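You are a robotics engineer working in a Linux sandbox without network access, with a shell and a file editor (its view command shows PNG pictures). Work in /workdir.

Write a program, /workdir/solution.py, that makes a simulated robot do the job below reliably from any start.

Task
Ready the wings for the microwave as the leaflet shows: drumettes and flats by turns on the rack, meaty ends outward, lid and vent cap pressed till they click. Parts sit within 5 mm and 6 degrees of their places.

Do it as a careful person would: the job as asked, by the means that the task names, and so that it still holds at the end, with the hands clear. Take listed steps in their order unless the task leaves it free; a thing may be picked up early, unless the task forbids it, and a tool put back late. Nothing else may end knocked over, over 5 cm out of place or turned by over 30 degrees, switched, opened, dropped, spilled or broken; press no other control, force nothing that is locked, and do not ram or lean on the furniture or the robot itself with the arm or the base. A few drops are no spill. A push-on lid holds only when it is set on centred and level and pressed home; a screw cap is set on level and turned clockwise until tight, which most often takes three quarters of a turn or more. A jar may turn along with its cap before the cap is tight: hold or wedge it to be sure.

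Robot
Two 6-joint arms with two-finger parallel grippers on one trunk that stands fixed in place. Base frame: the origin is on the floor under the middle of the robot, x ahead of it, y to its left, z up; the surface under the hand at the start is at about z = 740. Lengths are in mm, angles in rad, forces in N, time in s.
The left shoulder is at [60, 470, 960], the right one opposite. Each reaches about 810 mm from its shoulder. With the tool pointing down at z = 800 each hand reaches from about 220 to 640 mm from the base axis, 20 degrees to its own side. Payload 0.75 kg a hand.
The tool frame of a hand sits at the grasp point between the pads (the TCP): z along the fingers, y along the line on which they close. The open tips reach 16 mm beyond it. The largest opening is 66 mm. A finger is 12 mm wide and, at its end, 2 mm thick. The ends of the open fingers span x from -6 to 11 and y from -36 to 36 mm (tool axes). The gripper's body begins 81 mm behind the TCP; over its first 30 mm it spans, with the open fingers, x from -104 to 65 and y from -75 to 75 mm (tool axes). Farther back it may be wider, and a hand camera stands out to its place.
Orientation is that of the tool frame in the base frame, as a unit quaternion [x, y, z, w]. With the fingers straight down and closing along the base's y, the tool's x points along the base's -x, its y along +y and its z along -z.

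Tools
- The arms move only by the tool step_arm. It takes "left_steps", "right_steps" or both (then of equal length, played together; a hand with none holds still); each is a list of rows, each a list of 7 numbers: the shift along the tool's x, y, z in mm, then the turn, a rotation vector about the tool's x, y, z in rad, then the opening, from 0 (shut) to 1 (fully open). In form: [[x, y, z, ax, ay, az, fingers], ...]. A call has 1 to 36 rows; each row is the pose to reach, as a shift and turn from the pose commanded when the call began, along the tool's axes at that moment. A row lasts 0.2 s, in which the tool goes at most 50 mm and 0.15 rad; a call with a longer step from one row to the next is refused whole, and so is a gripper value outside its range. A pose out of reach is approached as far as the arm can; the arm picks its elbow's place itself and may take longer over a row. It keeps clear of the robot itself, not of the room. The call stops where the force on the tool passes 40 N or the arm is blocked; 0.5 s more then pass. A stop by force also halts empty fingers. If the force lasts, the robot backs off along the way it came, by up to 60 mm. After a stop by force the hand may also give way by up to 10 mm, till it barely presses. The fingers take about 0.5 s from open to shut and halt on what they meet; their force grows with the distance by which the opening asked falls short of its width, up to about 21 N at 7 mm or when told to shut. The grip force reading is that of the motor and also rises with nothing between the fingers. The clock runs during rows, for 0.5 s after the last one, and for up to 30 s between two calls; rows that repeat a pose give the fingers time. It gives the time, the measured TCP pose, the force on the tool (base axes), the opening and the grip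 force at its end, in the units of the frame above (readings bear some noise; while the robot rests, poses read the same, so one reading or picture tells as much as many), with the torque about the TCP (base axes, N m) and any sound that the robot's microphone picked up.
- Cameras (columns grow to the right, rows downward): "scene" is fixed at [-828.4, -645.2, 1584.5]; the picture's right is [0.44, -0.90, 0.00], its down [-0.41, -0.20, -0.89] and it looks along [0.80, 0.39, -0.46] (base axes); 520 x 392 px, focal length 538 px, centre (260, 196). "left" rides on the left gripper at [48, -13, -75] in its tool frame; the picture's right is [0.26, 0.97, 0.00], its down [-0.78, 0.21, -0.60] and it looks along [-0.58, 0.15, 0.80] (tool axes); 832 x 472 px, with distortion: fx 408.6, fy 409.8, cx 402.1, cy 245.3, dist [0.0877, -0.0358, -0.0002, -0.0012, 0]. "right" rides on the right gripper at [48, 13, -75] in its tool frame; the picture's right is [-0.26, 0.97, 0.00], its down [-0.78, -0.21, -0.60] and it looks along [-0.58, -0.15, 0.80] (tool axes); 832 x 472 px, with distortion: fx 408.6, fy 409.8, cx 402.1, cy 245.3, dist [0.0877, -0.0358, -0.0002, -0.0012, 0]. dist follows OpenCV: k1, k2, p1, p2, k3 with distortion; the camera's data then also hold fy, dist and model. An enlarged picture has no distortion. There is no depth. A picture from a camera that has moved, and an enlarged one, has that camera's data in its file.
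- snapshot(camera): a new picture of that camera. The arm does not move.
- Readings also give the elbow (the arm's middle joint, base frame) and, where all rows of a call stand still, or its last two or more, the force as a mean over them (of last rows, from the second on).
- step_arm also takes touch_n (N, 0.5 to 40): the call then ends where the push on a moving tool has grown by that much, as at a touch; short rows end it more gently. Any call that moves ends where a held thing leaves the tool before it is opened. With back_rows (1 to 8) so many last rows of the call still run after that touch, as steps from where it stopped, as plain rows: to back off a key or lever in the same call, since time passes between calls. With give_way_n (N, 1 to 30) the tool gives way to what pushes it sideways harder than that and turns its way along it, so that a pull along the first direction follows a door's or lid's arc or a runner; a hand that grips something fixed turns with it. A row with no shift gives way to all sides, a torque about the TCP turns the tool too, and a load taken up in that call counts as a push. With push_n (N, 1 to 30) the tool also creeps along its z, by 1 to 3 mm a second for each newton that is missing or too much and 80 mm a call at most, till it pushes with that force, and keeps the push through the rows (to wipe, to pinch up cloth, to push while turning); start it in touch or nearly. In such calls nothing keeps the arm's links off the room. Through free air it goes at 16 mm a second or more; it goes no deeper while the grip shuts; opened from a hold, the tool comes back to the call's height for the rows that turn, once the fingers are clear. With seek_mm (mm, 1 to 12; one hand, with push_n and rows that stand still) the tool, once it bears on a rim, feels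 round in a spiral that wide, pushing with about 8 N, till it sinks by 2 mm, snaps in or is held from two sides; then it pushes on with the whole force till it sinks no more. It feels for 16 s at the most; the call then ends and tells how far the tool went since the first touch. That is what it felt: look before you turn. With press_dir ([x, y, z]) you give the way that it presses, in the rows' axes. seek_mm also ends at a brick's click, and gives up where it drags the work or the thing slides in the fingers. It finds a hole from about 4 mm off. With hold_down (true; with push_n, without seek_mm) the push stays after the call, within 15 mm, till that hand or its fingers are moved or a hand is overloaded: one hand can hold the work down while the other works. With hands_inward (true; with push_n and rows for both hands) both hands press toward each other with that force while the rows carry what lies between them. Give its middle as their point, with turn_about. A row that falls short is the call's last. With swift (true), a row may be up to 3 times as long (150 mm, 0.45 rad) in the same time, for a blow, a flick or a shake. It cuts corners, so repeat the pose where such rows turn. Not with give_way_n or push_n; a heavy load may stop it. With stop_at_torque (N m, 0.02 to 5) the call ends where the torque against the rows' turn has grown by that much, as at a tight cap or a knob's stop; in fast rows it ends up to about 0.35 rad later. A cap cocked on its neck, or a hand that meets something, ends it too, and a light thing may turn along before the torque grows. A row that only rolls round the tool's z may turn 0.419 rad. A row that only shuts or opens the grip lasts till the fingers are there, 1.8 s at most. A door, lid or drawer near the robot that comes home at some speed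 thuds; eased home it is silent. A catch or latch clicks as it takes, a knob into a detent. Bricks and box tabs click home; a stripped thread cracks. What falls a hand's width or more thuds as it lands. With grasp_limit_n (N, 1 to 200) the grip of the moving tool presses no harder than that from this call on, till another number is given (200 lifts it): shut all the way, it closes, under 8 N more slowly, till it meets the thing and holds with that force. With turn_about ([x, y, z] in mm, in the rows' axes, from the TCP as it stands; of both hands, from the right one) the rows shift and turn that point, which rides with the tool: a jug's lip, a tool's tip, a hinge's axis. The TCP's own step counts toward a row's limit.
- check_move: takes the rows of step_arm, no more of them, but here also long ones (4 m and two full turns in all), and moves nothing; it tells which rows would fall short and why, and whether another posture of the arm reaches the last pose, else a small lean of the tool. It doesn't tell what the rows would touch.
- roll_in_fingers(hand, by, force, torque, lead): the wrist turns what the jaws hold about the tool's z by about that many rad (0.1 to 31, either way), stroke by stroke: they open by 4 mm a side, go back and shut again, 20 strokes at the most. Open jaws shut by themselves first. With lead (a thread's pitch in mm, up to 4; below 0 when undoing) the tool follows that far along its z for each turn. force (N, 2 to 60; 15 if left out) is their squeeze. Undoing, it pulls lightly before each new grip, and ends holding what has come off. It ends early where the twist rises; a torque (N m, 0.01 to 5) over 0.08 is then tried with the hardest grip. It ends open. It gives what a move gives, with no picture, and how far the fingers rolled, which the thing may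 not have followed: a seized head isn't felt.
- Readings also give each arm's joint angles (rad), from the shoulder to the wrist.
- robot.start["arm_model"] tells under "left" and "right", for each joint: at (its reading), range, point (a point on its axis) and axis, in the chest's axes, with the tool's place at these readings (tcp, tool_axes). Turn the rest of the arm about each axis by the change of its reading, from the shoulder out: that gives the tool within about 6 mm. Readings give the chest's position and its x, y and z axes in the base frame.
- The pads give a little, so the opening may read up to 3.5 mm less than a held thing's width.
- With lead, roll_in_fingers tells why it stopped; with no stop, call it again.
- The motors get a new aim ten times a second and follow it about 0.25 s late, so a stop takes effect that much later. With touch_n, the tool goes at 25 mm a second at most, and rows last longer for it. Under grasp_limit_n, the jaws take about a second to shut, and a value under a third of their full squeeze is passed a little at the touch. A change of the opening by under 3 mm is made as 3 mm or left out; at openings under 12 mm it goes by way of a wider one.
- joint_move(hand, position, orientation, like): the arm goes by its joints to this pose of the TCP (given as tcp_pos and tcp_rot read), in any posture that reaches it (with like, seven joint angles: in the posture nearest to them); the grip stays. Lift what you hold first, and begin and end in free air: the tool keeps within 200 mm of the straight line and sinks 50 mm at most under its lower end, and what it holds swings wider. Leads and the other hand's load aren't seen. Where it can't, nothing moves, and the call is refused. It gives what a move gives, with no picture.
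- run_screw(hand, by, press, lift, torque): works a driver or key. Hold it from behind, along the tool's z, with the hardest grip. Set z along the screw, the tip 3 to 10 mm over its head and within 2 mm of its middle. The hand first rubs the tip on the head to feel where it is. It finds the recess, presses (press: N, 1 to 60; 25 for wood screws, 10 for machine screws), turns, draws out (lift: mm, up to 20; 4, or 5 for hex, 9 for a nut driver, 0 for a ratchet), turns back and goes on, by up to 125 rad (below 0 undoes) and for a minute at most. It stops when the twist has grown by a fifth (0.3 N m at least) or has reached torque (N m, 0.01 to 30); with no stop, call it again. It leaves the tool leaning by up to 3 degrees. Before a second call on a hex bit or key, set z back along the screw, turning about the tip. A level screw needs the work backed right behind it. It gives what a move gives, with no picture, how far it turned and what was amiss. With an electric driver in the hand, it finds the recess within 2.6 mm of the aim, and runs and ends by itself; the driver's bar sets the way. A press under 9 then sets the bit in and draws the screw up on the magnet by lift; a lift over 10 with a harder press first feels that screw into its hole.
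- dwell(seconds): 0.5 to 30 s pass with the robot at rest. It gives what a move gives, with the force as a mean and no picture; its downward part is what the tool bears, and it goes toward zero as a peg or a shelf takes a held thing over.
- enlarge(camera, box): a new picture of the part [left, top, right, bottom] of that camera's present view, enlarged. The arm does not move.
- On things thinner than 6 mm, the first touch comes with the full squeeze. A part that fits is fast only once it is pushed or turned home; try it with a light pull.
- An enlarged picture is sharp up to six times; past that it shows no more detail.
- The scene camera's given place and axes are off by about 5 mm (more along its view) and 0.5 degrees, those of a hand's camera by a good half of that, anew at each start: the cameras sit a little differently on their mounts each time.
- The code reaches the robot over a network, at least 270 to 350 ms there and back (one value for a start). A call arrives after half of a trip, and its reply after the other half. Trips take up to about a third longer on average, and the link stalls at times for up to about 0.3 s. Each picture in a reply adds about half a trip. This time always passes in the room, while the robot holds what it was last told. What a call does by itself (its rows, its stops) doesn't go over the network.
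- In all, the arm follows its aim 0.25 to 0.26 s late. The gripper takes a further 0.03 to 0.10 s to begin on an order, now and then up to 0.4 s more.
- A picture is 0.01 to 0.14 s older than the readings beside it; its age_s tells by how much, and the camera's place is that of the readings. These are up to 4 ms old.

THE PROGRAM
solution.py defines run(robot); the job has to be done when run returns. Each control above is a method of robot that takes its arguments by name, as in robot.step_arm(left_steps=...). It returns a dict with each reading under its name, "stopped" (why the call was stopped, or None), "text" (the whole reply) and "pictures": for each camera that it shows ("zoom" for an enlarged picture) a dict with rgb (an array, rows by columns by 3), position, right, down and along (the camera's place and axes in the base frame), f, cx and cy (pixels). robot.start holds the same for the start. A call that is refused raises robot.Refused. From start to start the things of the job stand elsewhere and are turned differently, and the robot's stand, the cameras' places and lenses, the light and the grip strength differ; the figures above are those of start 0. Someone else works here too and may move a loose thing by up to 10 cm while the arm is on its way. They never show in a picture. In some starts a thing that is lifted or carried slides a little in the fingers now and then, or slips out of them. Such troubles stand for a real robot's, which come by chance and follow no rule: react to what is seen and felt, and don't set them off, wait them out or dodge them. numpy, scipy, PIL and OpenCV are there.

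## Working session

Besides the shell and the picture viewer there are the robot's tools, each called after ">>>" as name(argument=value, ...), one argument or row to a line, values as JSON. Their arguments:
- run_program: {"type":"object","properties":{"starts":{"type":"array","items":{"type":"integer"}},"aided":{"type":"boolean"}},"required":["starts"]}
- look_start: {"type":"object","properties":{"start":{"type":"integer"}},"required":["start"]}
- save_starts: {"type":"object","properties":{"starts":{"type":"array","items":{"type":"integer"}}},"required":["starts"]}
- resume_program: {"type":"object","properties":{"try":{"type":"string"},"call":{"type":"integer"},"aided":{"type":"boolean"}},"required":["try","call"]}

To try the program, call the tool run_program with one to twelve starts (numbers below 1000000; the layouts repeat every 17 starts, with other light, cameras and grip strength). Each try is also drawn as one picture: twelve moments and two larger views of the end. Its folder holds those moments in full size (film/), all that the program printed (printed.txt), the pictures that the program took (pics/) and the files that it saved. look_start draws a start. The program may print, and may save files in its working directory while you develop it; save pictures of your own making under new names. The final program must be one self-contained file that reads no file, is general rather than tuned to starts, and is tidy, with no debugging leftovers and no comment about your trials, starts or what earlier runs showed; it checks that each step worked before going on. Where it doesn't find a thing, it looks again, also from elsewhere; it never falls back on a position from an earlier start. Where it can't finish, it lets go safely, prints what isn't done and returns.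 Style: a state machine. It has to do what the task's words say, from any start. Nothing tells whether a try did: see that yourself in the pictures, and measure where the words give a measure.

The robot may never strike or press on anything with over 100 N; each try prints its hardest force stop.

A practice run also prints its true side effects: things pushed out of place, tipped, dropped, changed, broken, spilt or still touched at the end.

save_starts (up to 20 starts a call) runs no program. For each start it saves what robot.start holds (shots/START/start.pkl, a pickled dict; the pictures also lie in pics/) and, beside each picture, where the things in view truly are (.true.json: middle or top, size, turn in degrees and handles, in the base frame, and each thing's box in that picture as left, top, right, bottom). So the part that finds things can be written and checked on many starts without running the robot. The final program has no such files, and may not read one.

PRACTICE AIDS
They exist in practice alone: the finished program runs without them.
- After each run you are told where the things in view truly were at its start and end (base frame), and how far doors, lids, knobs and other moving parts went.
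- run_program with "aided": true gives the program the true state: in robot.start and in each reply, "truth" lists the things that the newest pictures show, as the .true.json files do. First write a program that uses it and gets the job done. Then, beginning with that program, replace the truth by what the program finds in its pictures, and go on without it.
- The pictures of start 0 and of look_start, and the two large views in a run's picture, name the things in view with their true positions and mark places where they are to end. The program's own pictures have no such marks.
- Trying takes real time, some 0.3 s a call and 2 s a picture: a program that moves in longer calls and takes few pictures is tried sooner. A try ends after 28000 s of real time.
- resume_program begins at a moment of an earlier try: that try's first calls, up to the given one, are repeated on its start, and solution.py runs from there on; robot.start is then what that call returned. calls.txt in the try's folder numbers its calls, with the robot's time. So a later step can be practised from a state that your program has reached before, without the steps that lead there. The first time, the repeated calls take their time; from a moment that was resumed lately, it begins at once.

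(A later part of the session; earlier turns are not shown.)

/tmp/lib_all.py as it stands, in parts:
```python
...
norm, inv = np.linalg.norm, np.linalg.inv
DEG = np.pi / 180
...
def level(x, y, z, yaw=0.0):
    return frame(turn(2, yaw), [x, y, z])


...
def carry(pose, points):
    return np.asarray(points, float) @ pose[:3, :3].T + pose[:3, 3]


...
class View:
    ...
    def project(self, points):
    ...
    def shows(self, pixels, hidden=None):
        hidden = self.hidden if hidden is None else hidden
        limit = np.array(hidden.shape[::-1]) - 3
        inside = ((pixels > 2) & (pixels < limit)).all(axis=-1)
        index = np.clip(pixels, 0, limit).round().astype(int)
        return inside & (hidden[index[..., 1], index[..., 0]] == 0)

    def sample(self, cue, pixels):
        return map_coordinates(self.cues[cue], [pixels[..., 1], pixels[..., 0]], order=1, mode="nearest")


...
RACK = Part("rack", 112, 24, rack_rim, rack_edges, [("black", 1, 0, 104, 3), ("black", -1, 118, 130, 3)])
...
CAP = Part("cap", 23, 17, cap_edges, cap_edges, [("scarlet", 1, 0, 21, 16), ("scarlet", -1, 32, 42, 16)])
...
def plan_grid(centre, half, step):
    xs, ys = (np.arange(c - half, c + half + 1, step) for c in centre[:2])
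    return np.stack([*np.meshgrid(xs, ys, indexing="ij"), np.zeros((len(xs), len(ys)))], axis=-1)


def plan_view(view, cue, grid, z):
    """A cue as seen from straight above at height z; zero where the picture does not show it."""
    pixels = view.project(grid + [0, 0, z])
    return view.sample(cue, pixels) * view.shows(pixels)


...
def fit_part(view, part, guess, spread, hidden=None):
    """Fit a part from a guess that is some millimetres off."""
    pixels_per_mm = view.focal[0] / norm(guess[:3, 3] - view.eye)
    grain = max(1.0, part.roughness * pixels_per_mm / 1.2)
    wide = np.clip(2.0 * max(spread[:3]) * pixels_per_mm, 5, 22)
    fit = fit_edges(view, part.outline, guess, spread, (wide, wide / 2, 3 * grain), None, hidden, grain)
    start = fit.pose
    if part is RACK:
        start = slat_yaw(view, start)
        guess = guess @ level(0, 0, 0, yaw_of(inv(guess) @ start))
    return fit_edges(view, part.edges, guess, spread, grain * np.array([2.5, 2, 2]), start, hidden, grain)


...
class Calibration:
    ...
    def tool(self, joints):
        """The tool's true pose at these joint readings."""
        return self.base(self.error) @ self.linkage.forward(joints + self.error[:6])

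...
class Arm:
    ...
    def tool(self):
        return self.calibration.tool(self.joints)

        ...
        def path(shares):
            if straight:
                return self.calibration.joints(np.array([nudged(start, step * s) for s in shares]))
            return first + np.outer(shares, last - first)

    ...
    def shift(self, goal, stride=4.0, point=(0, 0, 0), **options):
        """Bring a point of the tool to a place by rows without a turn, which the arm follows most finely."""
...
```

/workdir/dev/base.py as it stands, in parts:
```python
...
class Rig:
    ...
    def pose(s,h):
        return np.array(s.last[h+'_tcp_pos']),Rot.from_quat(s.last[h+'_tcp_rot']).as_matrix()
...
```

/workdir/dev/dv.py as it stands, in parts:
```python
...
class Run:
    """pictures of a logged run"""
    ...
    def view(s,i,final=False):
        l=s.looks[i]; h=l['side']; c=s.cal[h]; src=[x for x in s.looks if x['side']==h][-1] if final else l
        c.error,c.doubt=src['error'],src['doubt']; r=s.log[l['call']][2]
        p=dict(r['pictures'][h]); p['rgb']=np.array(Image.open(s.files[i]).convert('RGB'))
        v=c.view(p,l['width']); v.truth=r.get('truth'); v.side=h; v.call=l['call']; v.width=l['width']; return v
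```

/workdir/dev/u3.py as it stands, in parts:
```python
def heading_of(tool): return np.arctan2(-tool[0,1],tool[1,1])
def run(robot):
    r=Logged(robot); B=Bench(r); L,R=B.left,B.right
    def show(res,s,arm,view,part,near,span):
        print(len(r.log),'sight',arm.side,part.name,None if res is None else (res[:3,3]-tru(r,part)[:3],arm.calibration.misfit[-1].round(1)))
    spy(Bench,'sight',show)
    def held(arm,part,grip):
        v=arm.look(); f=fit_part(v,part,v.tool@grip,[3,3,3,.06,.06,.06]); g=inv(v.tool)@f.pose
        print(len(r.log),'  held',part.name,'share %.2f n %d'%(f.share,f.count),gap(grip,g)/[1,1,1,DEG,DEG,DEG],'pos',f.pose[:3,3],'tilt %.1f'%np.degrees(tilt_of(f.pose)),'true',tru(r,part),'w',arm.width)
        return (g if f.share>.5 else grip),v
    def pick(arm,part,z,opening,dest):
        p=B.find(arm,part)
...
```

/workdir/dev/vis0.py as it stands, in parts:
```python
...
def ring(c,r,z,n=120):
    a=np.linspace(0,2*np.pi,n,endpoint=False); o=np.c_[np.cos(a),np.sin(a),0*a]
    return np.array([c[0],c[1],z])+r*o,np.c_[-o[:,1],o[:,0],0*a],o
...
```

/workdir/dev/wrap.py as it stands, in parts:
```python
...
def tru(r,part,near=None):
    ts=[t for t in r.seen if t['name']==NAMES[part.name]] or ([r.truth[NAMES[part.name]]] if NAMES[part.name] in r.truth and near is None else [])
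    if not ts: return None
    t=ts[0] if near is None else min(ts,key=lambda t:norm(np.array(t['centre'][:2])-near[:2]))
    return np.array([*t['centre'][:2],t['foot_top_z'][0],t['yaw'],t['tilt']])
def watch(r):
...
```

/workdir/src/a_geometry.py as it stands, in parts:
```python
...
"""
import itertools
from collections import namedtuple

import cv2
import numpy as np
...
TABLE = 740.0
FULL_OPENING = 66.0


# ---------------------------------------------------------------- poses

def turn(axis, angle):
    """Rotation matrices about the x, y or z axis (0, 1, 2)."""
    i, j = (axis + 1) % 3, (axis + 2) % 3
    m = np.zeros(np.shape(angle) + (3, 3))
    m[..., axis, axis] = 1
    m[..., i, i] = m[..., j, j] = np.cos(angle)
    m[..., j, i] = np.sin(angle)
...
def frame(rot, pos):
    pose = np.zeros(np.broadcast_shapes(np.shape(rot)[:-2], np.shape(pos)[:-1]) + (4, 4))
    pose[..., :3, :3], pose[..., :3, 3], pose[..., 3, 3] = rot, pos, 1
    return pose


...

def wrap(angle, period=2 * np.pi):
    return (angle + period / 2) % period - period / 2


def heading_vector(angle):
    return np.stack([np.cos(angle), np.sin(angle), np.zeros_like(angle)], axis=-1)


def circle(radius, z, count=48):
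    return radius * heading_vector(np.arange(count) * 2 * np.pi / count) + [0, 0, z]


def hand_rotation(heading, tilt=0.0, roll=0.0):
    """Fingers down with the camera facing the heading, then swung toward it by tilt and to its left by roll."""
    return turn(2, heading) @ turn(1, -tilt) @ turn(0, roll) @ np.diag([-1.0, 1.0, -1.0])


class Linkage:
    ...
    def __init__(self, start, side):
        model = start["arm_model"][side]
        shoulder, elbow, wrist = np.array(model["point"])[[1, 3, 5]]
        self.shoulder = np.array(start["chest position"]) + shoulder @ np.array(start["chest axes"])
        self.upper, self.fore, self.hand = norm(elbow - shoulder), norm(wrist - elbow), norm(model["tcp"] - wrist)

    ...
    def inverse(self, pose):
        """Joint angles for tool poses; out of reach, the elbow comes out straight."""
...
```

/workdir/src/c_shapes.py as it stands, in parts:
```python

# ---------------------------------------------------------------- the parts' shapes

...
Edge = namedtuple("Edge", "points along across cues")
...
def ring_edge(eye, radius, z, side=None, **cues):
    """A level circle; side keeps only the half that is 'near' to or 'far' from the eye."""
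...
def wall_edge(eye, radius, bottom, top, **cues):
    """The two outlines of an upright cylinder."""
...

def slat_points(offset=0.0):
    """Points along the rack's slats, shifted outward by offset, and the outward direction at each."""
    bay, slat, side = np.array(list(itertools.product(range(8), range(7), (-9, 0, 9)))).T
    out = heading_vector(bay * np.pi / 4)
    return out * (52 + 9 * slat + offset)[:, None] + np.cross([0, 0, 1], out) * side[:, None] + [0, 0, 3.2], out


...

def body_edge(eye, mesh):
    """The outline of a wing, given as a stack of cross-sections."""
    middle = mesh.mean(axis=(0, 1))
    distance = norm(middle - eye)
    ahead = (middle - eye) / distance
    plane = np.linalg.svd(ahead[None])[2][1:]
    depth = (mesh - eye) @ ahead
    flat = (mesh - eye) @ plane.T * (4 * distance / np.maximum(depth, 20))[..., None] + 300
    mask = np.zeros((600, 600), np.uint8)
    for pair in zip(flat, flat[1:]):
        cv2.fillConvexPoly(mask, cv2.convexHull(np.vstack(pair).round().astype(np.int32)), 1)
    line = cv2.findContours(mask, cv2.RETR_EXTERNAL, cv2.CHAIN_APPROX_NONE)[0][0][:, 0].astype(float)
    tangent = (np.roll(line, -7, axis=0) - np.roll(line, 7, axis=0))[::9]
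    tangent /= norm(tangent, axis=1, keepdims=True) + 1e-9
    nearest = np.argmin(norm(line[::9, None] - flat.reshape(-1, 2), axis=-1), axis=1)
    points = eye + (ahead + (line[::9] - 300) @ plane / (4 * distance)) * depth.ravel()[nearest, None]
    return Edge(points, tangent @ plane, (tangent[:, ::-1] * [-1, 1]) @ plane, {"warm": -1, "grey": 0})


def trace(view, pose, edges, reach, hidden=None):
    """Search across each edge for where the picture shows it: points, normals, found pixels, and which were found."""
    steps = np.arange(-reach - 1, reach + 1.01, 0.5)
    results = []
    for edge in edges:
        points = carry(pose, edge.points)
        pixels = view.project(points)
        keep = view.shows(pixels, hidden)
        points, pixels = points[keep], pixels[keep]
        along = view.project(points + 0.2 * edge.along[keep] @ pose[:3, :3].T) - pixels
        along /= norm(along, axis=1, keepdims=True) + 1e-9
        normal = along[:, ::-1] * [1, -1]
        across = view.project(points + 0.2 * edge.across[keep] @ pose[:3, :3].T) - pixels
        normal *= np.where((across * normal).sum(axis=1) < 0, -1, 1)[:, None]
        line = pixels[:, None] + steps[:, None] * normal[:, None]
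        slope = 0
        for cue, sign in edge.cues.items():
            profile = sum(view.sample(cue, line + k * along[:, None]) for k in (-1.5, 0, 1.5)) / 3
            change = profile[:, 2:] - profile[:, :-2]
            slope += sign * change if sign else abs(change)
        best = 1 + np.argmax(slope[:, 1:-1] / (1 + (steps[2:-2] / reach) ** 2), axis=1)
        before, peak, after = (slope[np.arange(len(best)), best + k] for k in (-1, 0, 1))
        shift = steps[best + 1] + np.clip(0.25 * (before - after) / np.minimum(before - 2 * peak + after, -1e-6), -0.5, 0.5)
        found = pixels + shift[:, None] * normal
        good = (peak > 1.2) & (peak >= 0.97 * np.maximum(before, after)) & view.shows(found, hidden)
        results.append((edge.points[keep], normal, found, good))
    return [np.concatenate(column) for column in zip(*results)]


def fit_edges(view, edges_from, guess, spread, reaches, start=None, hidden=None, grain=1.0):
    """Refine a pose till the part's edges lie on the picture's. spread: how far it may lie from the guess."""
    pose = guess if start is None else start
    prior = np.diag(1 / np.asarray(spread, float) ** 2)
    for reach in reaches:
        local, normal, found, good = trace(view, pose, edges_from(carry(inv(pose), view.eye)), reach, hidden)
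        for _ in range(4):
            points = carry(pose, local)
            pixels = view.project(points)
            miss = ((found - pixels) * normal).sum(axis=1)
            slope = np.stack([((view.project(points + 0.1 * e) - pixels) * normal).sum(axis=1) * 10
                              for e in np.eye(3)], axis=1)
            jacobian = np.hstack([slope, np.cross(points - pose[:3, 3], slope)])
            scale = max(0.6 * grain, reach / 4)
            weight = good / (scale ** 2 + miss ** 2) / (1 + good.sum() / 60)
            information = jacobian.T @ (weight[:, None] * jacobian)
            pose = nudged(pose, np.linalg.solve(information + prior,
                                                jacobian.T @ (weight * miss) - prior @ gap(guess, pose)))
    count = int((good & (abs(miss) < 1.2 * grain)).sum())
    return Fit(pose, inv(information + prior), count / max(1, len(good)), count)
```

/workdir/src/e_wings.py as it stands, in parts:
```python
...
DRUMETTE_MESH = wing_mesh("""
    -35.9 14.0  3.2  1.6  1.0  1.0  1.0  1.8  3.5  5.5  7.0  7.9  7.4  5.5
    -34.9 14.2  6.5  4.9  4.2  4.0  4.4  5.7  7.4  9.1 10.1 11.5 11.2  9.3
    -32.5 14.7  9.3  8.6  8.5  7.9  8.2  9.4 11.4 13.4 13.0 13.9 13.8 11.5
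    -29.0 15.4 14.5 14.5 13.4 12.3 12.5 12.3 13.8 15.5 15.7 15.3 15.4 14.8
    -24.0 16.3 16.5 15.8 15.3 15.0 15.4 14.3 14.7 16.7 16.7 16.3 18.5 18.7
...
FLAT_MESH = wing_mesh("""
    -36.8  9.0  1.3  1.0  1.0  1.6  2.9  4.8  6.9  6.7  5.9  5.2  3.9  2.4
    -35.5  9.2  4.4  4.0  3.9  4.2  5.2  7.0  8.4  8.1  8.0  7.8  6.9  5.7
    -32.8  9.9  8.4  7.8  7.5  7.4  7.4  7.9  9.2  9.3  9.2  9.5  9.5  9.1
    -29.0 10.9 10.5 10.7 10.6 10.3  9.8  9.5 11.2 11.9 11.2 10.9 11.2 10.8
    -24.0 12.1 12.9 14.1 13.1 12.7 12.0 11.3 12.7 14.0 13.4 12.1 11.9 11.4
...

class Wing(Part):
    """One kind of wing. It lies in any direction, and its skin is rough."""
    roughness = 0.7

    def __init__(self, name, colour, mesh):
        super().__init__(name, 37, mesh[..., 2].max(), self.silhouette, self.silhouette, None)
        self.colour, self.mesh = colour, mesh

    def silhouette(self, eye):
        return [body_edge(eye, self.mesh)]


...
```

View /tmp/a.png

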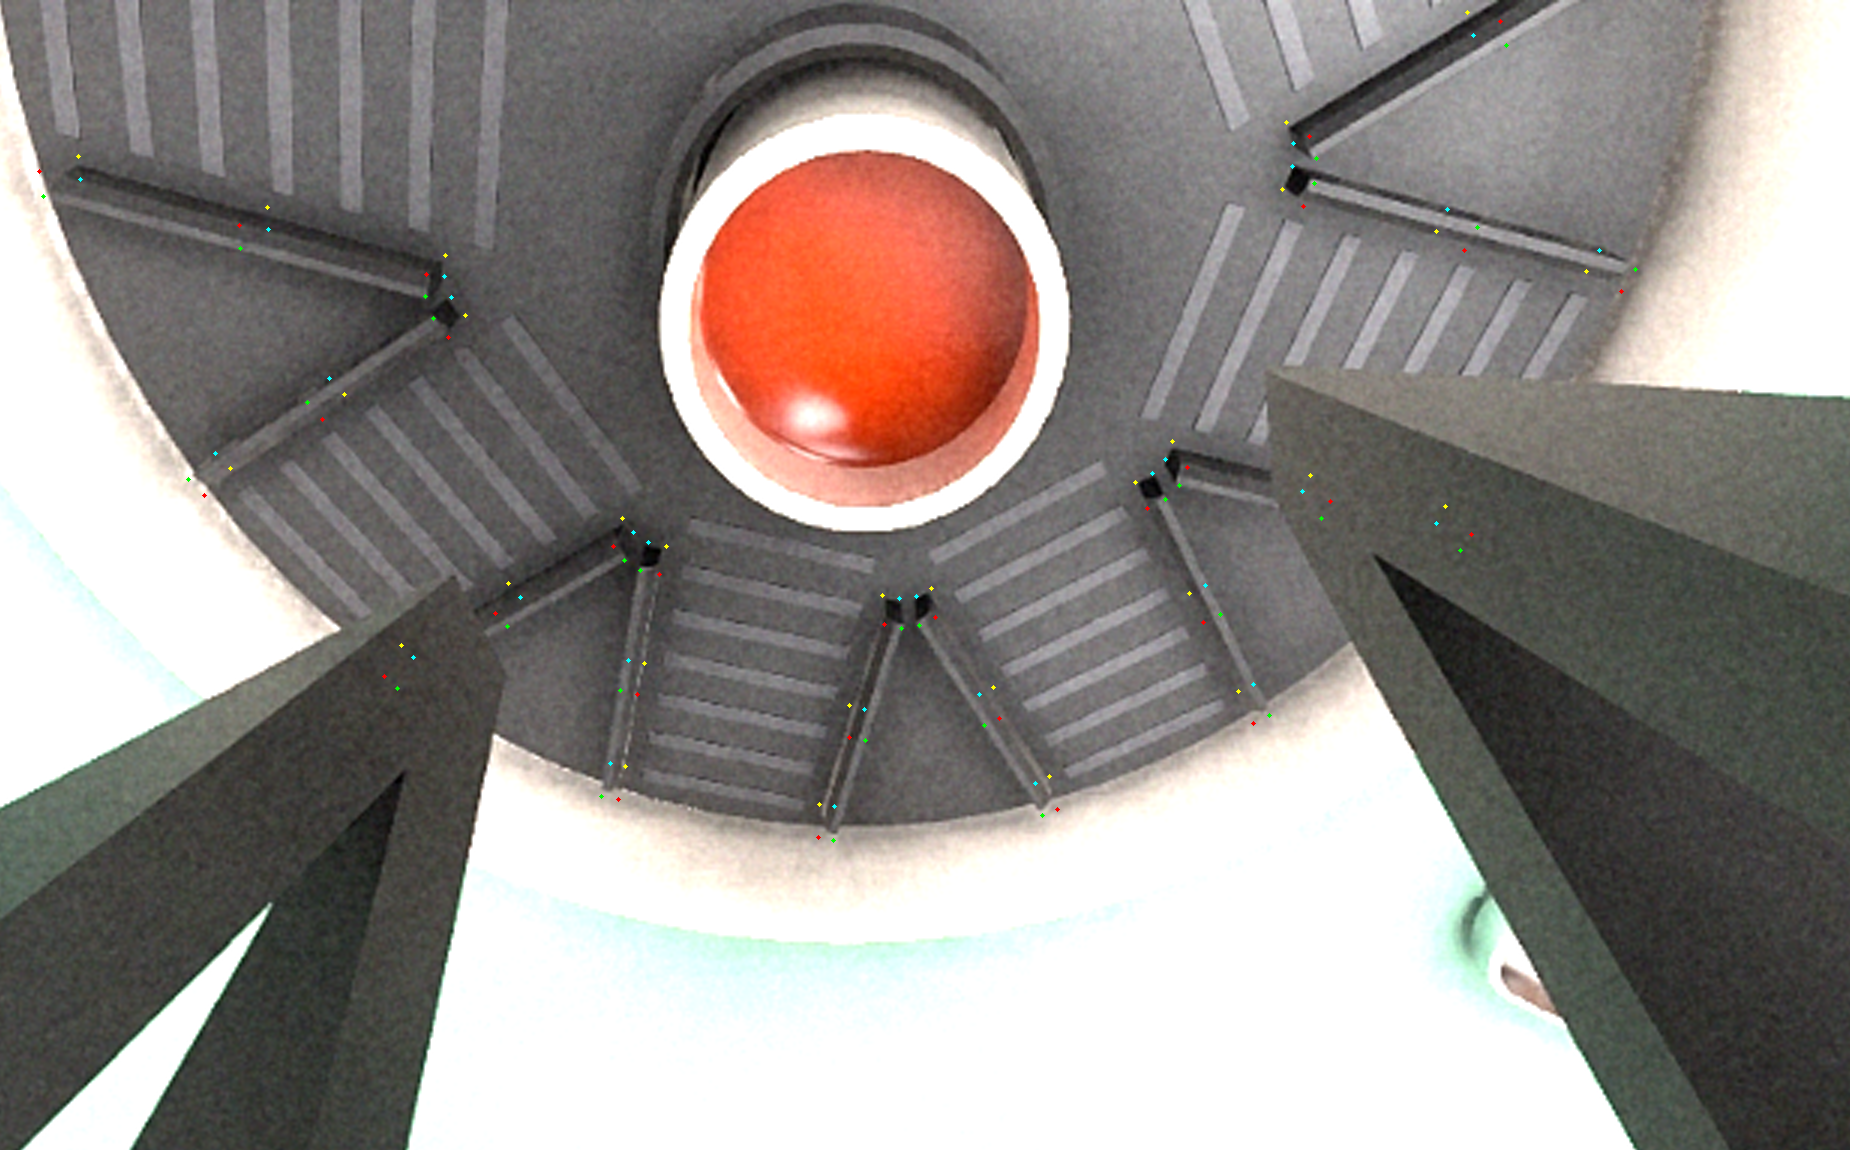

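```bash
cd /workdir; cat > /tmp/z.py <<'E'
exec(open('/workdir/dev/dv.py').read())
R=Run('016_start7'); S=[]
for i in range(1,15):
    v=R.view(i,True); f=fit_part(v,RACK,level(676,190,740,-81*DEG),[3,3,2,.01,.01,.05]); S.append((v,f.pose))
R=Run('015_start7'); idx={os.path.basename(f)[:3]:i for i,f in enumerate(R.files)}
for k in ('143','148','113'):
    v=R.view(idx[k]); S.append((v,fit_part(v,RACK,level(397,-87,745),[6,6,2,.01,.01,.05]).pose))
def pts(y,z): return np.vstack([carry(level(0,0,0,b*np.pi/4),[[x,s*y,z] for x in np.arange(62,100,4)]) for b in range(8) for s in (1,-1)])
def val(y,z,w=2):
    t=0
    for v,P in S:
        px=[v.project(carry(P,pts(y+d,z))) for d in (0,-w,w)]; a,b,c=(v.sample('grey',p) for p in px); ok=v.shows(px[0]); t+=np.clip(a-(b+c)/2,-5,5)[ok].mean()
    return t/len(S)
ys=np.arange(19.5,23.1,.5)
for z in np.arange(10,15.1,.5): print(z,np.array([val(y,z) for y in ys]))
print(ys)
for dz in (12,):
    print([round(np.mean([v.sample('grey',v.project(carry(P,pts(y,12)))).mean() for v,P in S[-3:]]),1) for y in np.arange(18,25,.5)])
# cap holes
for k in ('235','240','244'):
    v=R.view(idx[k]); f=fit_part(v,CAP,level(370,-447,740 if k!='244' else 793),[6,6,4,.003,.003,.05]); g=plan_grid(f.pose[:3,3],16,.1); m=(plan_view(v,'red',g,f.pose[2,3]+17)<35).astype(np.uint8)
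    n,lab,st,c=cv2.connectedComponentsWithStats(m); c=(c[1:]*.1-16); k=norm(c,axis=1)<14; c=c[k]; print(f.pose[:3,3],c.mean(0),norm(c-c.mean(0),axis=1).mean(),np.sqrt(st[1:,4][k]/np.pi).mean()*.1,len(c))
E
python3 /tmp/z.py
```

```text
10.0 [-0.33  0.3   1.48  2.82  3.61  3.28  1.75 -0.31]
10.5 [-0.58  0.03  1.38  3.06  3.83  3.65  2.39 -0.06]
11.0 [-0.79 -0.25  1.15  3.14  3.86  3.74  2.64  0.26]
11.5 [-0.88 -0.43  0.9   2.95  3.71  3.6   2.52  0.39]
12.0 [-0.89 -0.5   0.69  2.54  3.34  3.27  2.23  0.35]
12.5 [-0.84 -0.52  0.55  2.08  2.83  2.81  1.89  0.28]
13.0 [-0.78 -0.5   0.44  1.63  2.31  2.35  1.53  0.19]
13.5 [-0.75 -0.47  0.31  1.24  1.89  1.92  1.2   0.1 ]
14.0 [-0.71 -0.42  0.2   0.94  1.57  1.54  0.92  0.03]
14.5 [-0.64 -0.34  0.11  0.72  1.31  1.2   0.68 -0.01]
15.0 [-0.52 -0.26  0.06  0.58  1.08  0.92  0.49 -0.05]
[19.5 20.  20.5 21.  21.5 22.  22.5 23. ]
[np.float32(75.1), np.float32(75.1), np.float32(75.1), np.float32(74.7), np.float32(74.5), np.float32(76.1), np.float32(79.7), np.float32(82.3), np.float32(82.0), np.float32(79.1), np.float32(76.5), np.float32(75.9), np.float32(76.5), np.float32(77.3)]
[ 370.4  -444.45  736.93] [-0.05  0.28] 12.218608645223977 2.1953439646920643 8
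[ 370.31 -444.37  737.69] [-0.07  0.31] 12.251306211230558 2.383135443552027 8
[ 374.56 -449.74  791.83] [-0.4   0.14] 12.32669509572106 2.4162375819062127 8
```

```bash
cd /workdir; cp -r src /tmp/src_old; python3 - <<'E'
s=open('src/a_geometry.py').read()
s=s.replace('''import itertools
from collections import namedtuple
''','''import itertools
from collections import Counter, namedtuple
from dataclasses import dataclass
''')
s=s.replace('''FULL_OPENING = 66.0
''','''FULL_OPENING = 66.0


class Setback(Exception):
    """A step did not work this time."""


def options(*ranges):
    """Every combination of the ranges' values, one array for each range."""
    return np.array(list(itertools.product(*ranges)), float).T
''')
s=s.replace('''def wrap(angle''','''def heading_of(tool):
    """The direction that a hand's camera faces."""
    return np.arctan2(-tool[0, 1], tool[1, 1])


def apart(a, b):
    """The level distance between two poses."""
    return norm(a[..., :2, 3] - b[..., :2, 3], axis=-1)


def wrap(angle''')
open('src/a_geometry.py','w').write(s)

s=open('src/c_shapes.py').read()
a=s.index('def slat_points('); b=s.index('def body_edge(')
s=s[:a]+s[b:]
s=s.replace("# ---------------------------------------------------------------- the parts' shapes","# ---------------------------------------------------------------- fitting edges to a picture")
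s=s.replace('''        shift = steps[best + 1] + np.clip(0.25 * (before - after) / np.minimum(before - 2 * peak + after, -1e-6), -0.5, 0.5)
        found = pixels + shift[:, None] * normal
''','''        between = np.clip(0.25 * (before - after) / np.minimum(before - 2 * peak + after, -1e-6), -0.5, 0.5)
        found = pixels + (steps[best + 1] + between)[:, None] * normal
''')
s=s.replace('def trace(view, pose, edges, reach, hidden=None):','def trace(view, pose, edges, reach, hidden):')
s=s.replace('def fit_edges(view, edges_from, guess, spread, reaches, start=None, hidden=None, grain=1.0):','def fit_edges(view, edges_from, pose, guess, spread, reaches, hidden, grain):').replace('''    pose = guess if start is None else start
''','')
open('src/c_shapes.py','w').write(s)

s=open('src/e_wings.py').read()
tables=s[:s.index('\n\nclass Wing(Part)')]
open('/tmp/tables.txt','w').write(tables)
E
cat > src/d_parts.py <<'E'


# ---------------------------------------------------------------- the parts

def rack_ribs(offset=0.0):
    """Points along the rack's slats and rails, shifted across them by offset half widths, and that direction."""
    bay, slat, side = options(range(8), range(7), (-12, 0, 12))
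    out = heading_vector(bay * np.pi / 4)
    slats = out * (52 + 9 * slat + 1.5 * offset)[:, None] + np.cross([0, 0, 1], out) * side[:, None] + [0, 0, 3.2]
    bay, radius, side = options(range(8), range(63, 100, 7), (-21.65, 21.65))
    sideways = heading_vector((bay + 2) * np.pi / 4)
    rails = heading_vector(bay * np.pi / 4) * radius[:, None] + sideways * (side + 0.9 * offset)[:, None] + [0, 0, 11]
    return np.vstack([slats, rails]), np.vstack([out, sideways])


def rack_pattern(view, pose, hidden):
    pixels = [view.project(carry(pose, rack_ribs(offset)[0])) for offset in (0, -3, 3)]
    rib, before, after = (view.sample("grey", p) for p in pixels)
    return (np.clip(rib - np.maximum(before, after), -2, 4) * view.shows(pixels[0], hidden)).sum()


def cap_pattern(view, pose, hidden):
    pixels = view.project(carry(pose, circle(12.3, 17, 8)))
    return (np.maximum(0, 50 - view.sample("red", pixels)) * view.shows(pixels, hidden)).sum()


def dish_edges(eye):
    return [ring_edge(eye, 123, 30, "far", green=1), ring_edge(eye, 123, 30, "near", grey=-1)]


def rack_outline(eye):
    return [ring_edge(eye, 112, 3, "far", grey=1), ring_edge(eye, 112, 0, "near", grey=1)]


def rack_edges(eye):
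    ribs = [(*rack_ribs(side), -side) for side in (-1, 1)]
    return rack_outline(eye) + [Edge(points, np.cross([0, 0, 1], out), out, {"grey": sign})
                                for points, out, sign in ribs]


def pot_edges(eye):
    return [ring_edge(eye, 23, 48, grey=-1), ring_edge(eye, 20, 48, red=-1)]


def lid_edges(eye):
    return [ring_edge(eye, 26.5, 9, "far", green=-1), ring_edge(eye, 26.5, 0, "near", green=-1),
            wall_edge(eye, 26.5, 0, 9, green=-1)]


def cap_outline(eye):
    return [ring_edge(eye, 23, 15, "far", red=-1), ring_edge(eye, 23, 0, "near", red=-1),
            wall_edge(eye, 23, 0, 15, red=-1)]


def cap_edges(eye):
    out = np.tile(circle(1, 0, 6), (8, 1))
    holes = np.repeat(circle(12.3, 17, 8), 6, axis=0) + 2.3 * out
    return cap_outline(eye) + [Edge(holes, np.cross([0, 0, 1], out), out, {"red": 1})]


def cover_edges(eye):
    return [ring_edge(eye, 129.8, 0, "near", green=1), ring_edge(eye, 129.8, 11.5, "far", green=1),
            ring_edge(eye, 19.1, 94.4, "far", green=1, grey=-1), ring_edge(eye, 19.1, 70, "near", green=1, grey=-1),
            wall_edge(eye, 19.1, 70, 94, green=1, grey=-1), ring_edge(eye, 12, 94.4, grey=1)]


@dataclass(eq=False)
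class Part:
    """A kind of thing: how it looks, how it is held and where it belongs. Its origin is the middle of its foot."""
    name: str
    radius: float
    height: float
    edges: object  # gives the edges that show from an eye
    stencil: tuple = ()  # rings in which it shows a colour: (colour, weight, inner radius, outer radius, height)
    seated_stencil: tuple = ()  # the same on the platter, where that differs
    outline: object = None  # the edges that do not depend on how it is turned, where these are not all
    pattern: object = None  # tells how well its eightfold pattern lies on a picture
    roughness: float = 0.25
    handle: float = 0.0  # where along its x it is held
    width: float = 0.0  # across the handle
    tips: float = 0.0  # height of the fingertips that hold it
    lean: float = 0.0  # the most that the hand may tilt on it
    seat: float = TABLE  # height of its foot in the finished platter
    entry: float = 0.0  # how far above the seat it enters what takes it


DISH = Part("dish", 123, 30, dish_edges,
            (("mint", -1, 0, 112, 30), ("white", 1, 100, 118, 30), ("mint", 2, 130, 146, 30)))
RACK = Part("rack", 112, 24, rack_edges, (("black", 1, 0, 104, 3), ("black", -1, 118, 130, 3)),
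            (("mint", -1, 0, 112, 25), ("black", 1, 30, 104, 3), ("white", 1, 116, 122, 25), ("mint", 2, 130, 146, 25)),
            rack_outline, rack_pattern, width=54, tips=8, lean=43 * DEG, seat=TABLE + 5, entry=25)
POT = Part("pot", 23, 48, pot_edges, (("sauce", 2, 0, 12, 38), ("white", 1, 20, 24, 48), ("sauce", -1, 27, 40, 38)),
           width=46, tips=28, lean=30 * DEG, seat=TABLE + 9, entry=20)
LID = Part("lid", 26.5, 23, lid_edges, (("lime", 1, 0, 24, 10), ("lime", -1, 32, 42, 10)),
           width=18, tips=11.5, lean=25 * DEG, seat=TABLE + 50, entry=7)
COVER = Part("cover", 130, 94, cover_edges,
             (("mint", -2, 120, 127, 5), ("mint", 1, 134, 146, 5), ("mint", 1, 30, 105, 5), ("mint", -1, 11, 18, 94)),
             (("mint", -1, 0, 127, 5), ("mint", 1, 134, 146, 5), ("white", 1, 12, 18, 94)),
             width=38, tips=74, lean=35 * DEG, seat=TABLE + 22, entry=8)
CAP = Part("cap", 23, 17, cap_edges, (("scarlet", 1, 0, 21, 16), ("scarlet", -1, 32, 42, 16)), (),
           cap_outline, cap_pattern, width=46, tips=3, lean=25 * DEG, seat=TABLE + 105, entry=11)


def plan_grid(centre, half, step):
    xs, ys = (c + np.arange(-half, half + 1, step) for c in centre[:2])
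    return np.stack([*np.meshgrid(xs, ys, indexing="ij"), np.zeros((len(xs), len(ys)))], axis=-1)


def plan_view(view, cue, grid, z):
    """A cue as seen from straight above at height z; zero where the picture does not show it."""
    pixels = view.project(grid + [0, 0, z])
    return view.sample(cue, pixels) * view.shows(pixels)


def spot(view, stencil, centre, span, foot):
    """The best few poses within span of the centre at which the picture's colours match a stencil."""
    outer = max(ring[3] for ring in stencil)
    step = 4.0 if outer > 80 else 2.5
    grid = plan_grid(centre, span + outer, step)
    radii = norm(plan_grid((0, 0), step * (outer // step), step), axis=-1)
    score = 0
    for colour, weight, low, high, z in stencil:
        kernel = ((radii >= low) & (radii <= high)).astype(np.float32)
        score += weight * cv2.filter2D(plan_view(view, colour, grid, foot + z), -1, kernel / kernel.sum(),
                                       borderType=cv2.BORDER_CONSTANT)
    score /= sum(abs(ring[1]) for ring in stencil)
    score[norm(grid[..., :2] - centre[:2], axis=-1) > span] = -1
    for _ in range(3):
        best = np.unravel_index(np.argmax(score), score.shape)
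        if score[best] < 0.25:
            return
        yield level(*grid[best][:2], foot)
        score[norm(grid - grid[best], axis=-1) < 0.6 * outer] = -1


def fit_part(view, part, guess, spread, hidden=None):
    """Fit a part from a guess that is some millimetres off."""
    pixels_per_mm = view.focal[0] / norm(guess[:3, 3] - view.eye)
    grain = max(1.0, part.roughness * pixels_per_mm / 1.2)
    wide = np.clip(2.0 * max(spread[:3]) * pixels_per_mm, 5, 22)
    pose = fit_edges(view, part.outline or part.edges, guess, guess, spread, (wide, wide / 2, 3 * grain),
                     hidden, grain).pose
    if part.pattern:
        turns = [level(0, 0, 0, yaw) for yaw in np.arange(-22.5, 22.5, 0.75) * DEG]
        scores = np.array([part.pattern(view, pose @ trial, hidden) for trial in turns])
        best = turns[np.argmax(sum(np.roll(scores, k) * (5 - abs(k)) for k in range(-4, 5)))]
        pose, guess = pose @ best, guess @ best
    return fit_edges(view, part.edges, pose, guess, spread, grain * np.array([2.5, 2, 2]), hidden, grain)
E
cp /tmp/tables.txt src/e_wings.py; cat >> src/e_wings.py <<'E'

WING = dict(roughness=0.7, tips=10.5, seat=TABLE + 8, entry=9)
DRUMETTE = Part("drumette", 37, 34, lambda eye: [body_edge(eye, DRUMETTE_MESH)], handle=-16, width=33, **WING)
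FLAT = Part("flat", 37, 31, lambda eye: [body_edge(eye, FLAT_MESH)], handle=-4, width=32, **WING)
MESHES = {DRUMETTE: DRUMETTE_MESH, FLAT: FLAT_MESH}
GLAZES = {DRUMETTE: "barbecue", FLAT: "honey"}
PAN_FLOOR = TABLE + 4

# The wings' places in the frame of the rack.
BAYS = [level(0, 0, 0, k * np.pi / 4) @ level(71, 0, WING["seat"] - RACK.seat, np.pi) for k in range(8)]

# sure: how much better the wing fits the picture than it would the other way round.
Wing = namedtuple("Wing", "kind pose sure")


def wing_guesses(view, kind, centre, span, foot):
    """For each patch of the kind's glaze within span of the centre, the two ways in which a wing may lie there."""
    grid = plan_grid(centre, span + 50, 2.0)
    mask = (plan_view(view, GLAZES[kind], grid, foot + 17) > 0).astype(np.uint8)
    mask = cv2.morphologyEx(mask, cv2.MORPH_OPEN, np.ones((3, 3)))
    count, labels = cv2.connectedComponents(cv2.morphologyEx(mask, cv2.MORPH_CLOSE, np.ones((3, 3))))
    for label in range(1, count):
        points = grid[labels == label][:, :2]
        middle = points.mean(axis=0)
        if 120 < len(points) < 1000 and norm(middle - centre[:2]) < span + 12:
            axis = np.linalg.eigh(np.cov(points.T))[1][:, 1]
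            yield [level(*middle, foot, np.arctan2(way[1], way[0])) @ level(-0.6 * kind.handle, 0, 0)
                   for way in (axis, -axis)]


def fit_wing(view, kind, guesses, hidden):
    worse, better = sorted((fit_part(view, kind, guess, [6, 6, 1.5, 0.03, 0.03, 0.25], hidden) for guess in guesses),
                           key=lambda fit: fit.share)
    return Wing(kind, better.pose, better.share - worse.share) if better.share > 0.5 and better.count > 25 else None
E
cat > /tmp/z.py <<'E'
exec(open('/workdir/dev/dv.py').read())
R=Run('015_start7'); lk=R.cal['left'].linkage
for h in (0,.5,-1): print(h,lk.inverse(frame(hand_rotation(h),[500,470,800])))
print(lk.upper,lk.fore,lk.hand,R.start['arm_model']['left']['range'])
idx={os.path.basename(f)[:3]:i for i,f in enumerate(R.files)}
for k,part,g in (('190',COVER,(558,-370,740)),('192',COVER,(558,-370,740)),('194',COVER,(558,-370,740)),('198',COVER,(558,-370,740)),('202',COVER,(558,-370,740)),('206',COVER,(558,-371,788)),('211',COVER,(397,-87,801)),('213',COVER,(399,-85,775)),('215',COVER,(400,-84,761)),('219',COVER,(400,-84,761)),('221',COVER,(400,-84,761)),('223',COVER,(400,-84,761)),('226',COVER,(400,-84,761)),('247',COVER,(400,-84,761)),('265',COVER,(400,-84,761)),
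  ('230',CAP,(370,-445,740)),('235',CAP,(370,-445,740)),('240',CAP,(370,-445,740)),('244',CAP,(373,-450,793)),('247',CAP,(398,-84,881)),('249',CAP,(398,-85,862)),('265',CAP,(401,-83,845)),('143',RACK,(397,-87,745)),('113',RACK,(397,-87,745)),('085',RACK,(676,187,740)),('094',RACK,(676,187,785))):
    v=R.view(idx[k]); f=fit_part(v,part,level(*g),[4,4,4,.05,.05,.05]); t=[t for t in v.truth if part.name in t['name']]
    print(k,part.name,f.pose[:3,3],'tilt',np.degrees(f.pose[:2,2]),'%.2f'%f.share,f.count,np.sqrt(np.diag(f.covariance))/np.repeat([1,DEG],3),t and (t[0]['centre'][:2],t[0]['foot_top_z'][0],t[0]['tilt']))
E
python3 /tmp/z.py
```

```text
0 [0.   0.74 1.51 0.   0.9  0.  ]
0.5 [ 0.    0.74  1.51 -0.    0.9  -0.5 ]
-1 [0.   0.74 1.51 0.   0.9  1.  ]
305.88952254041004 300.0460298020955 199.74128266334927 [[-3.05433, 3.05433], [-1.81514, 1.22173], [0.0, 0.0], [0.03491, 3.10669], [-3.05433, 3.05433], [-1.8326, 2.19911], [-3.05433, 3.05433]]
190 cover [ 557.55 -370.01  739.4 ] tilt [ 0.18 -0.36] 0.86 42 [2.08 0.93 3.16 0.72 0.49 2.86] ([568.0, -363.0], 740.0, 0)
192 cover [ 558.65 -369.89  738.59] tilt [-0.03  0.06] 0.90 137 [0.34 0.19 0.53 0.11 0.13 2.86] ([568.0, -363.0], 740.0, 0)
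194 cover [ 558.44 -369.72  738.52] tilt [0.15 0.07] 0.77 137 [0.17 0.12 0.34 0.1  0.12 2.86] ([568.0, -363.0], 740.0, 0)
198 cover [ 559.17 -369.28  738.46] tilt [0.14 0.  ] 0.88 122 [0.14 0.07 0.16 0.05 0.06 2.86] ([568.0, -363.0], 740.0, 0)
202 cover [ 559.24 -369.11  738.29] tilt [ 0.17 -0.03] 0.83 103 [0.11 0.05 0.09 0.03 0.05 2.86] ([568.0, -363.0], 740.0, 0)
206 cover [ 558.95 -370.43  787.19] tilt [ 0.36 -0.01] 0.65 56 [0.27 0.05 0.13 0.03 0.14 2.71] ([569.0, -364.0], 788.0, 0)
211 cover [397.61 -85.79 800.07] tilt [ 0.11 -0.07] 0.78 69 [0.1  0.08 0.09 0.04 0.04 2.86] ([405.0, -82.0], 801.0, 0)
213 cover [399.85 -83.99 774.31] tilt [0.42 0.27] 0.80 70 [0.1  0.08 0.09 0.05 0.04 2.86] ([407.0, -80.0], 775.0, 0)
215 cover [400.52 -83.33 760.84] tilt [0.28 0.12] 0.80 70 [0.1  0.08 0.09 0.04 0.04 2.86] ([408.0, -79.0], 762.0, 0)
219 cover [400.42 -83.48 760.5 ] tilt [0.05 0.14] 0.87 117 [0.14 0.11 0.21 0.06 0.07 2.86] ([408.0, -79.0], 762.0, 0)
221 cover [400.35 -83.7  760.34] tilt [0.06 0.14] 0.73 105 [0.19 0.16 0.35 0.09 0.1  2.86] ([408.0, -79.0], 762.0, 0)
223 cover [400.24 -83.46 760.41] tilt [-0.08  0.16] 0.74 107 [0.12 0.2  0.33 0.09 0.08 2.86] ([408.0, -79.0], 762.0, 0)
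226 cover [400.3  -83.99 760.77] tilt [-0.04  0.21] 0.83 152 [0.17 0.14 0.36 0.11 0.12 2.86] ([408.0, -79.0], 762.0, 0)
247 cover [400.38 -83.46 760.35] tilt [0.01 0.07] 0.37 46 [0.11 0.09 0.14 0.06 0.07 2.86] ([408.0, -79.0], 762.0, 0)
265 cover [401.1  -82.93 760.67] tilt [-0.12 -0.04] 0.51 80 [0.25 0.18 0.26 0.08 0.08 2.86] ([409.0, -78.0], 762.0, 0)
230 cap [ 371.17 -448.24  731.16] tilt [ 2.35 -1.89] 0.68 75 [0.78 0.9  1.82 1.26 1.36 1.31] ([380.0, -440.0], 740.0, 0)
235 cap [ 370.25 -444.42  737.04] tilt [ 1.14 -0.19] 0.83 92 [0.16 0.12 0.26 0.55 0.46 0.43] ([380.0, -440.0], 740.0, 0)
240 cap [ 370.   -444.27  738.06] tilt [ 1.03 -0.4 ] 0.71 80 [0.09 0.07 0.11 0.31 0.27 0.3 ] ([380.0, -440.0], 740.0, 0)
244 cap [ 373.96 -449.72  792.51] tilt [ 0.45 -0.81] 0.64 54 [0.1  0.08 0.13 0.37 0.28 0.38] ([384.0, -445.0], 794.0, 1)
247 cap [398.12 -82.94 880.78] tilt [ 0.86 -1.9 ] 0.35 30 [0.13 0.11 0.18 0.49 0.42 0.37] ([405.0, -80.0], 882.0, 5)
249 cap [399.13 -83.97 862.09] tilt [2.21 0.64] 0.42 36 [0.19 0.1  0.31 0.72 0.9  0.35] ([406.0, -80.0], 863.0, 4)
265 cap [404.14 -80.11 841.03] tilt [-0.39 -0.01] 0.62 69 [0.43 0.38 0.48 0.68 0.71 1.03] ([409.0, -78.0], 845.0, 0)
143 rack [397.11 -85.48 744.86] tilt [-0.27  0.22] 0.79 264 [0.14 0.12 0.22 0.18 0.2  0.11] ([405.0, -81.0], 745.0, 0)
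113 rack [396.53 -87.03 743.97] tilt [0.05 0.24] 0.91 537 [0.13 0.12 0.41 0.3  0.29 0.1 ] ([404.0, -82.0], 745.0, 0)
085 rack [674.87 190.25 740.3 ] tilt [-0.14 -0.06] 0.78 258 [0.14 0.11 0.11 0.09 0.08 0.11] ([676.0, 185.0], 740.0, 0)
094 rack [675.57 187.06 785.34] tilt [-0.25  0.26] 0.51 111 [0.1  0.06 0.06 0.05 0.07 0.11] ([676.0, 182.0], 784.0, 0)
```

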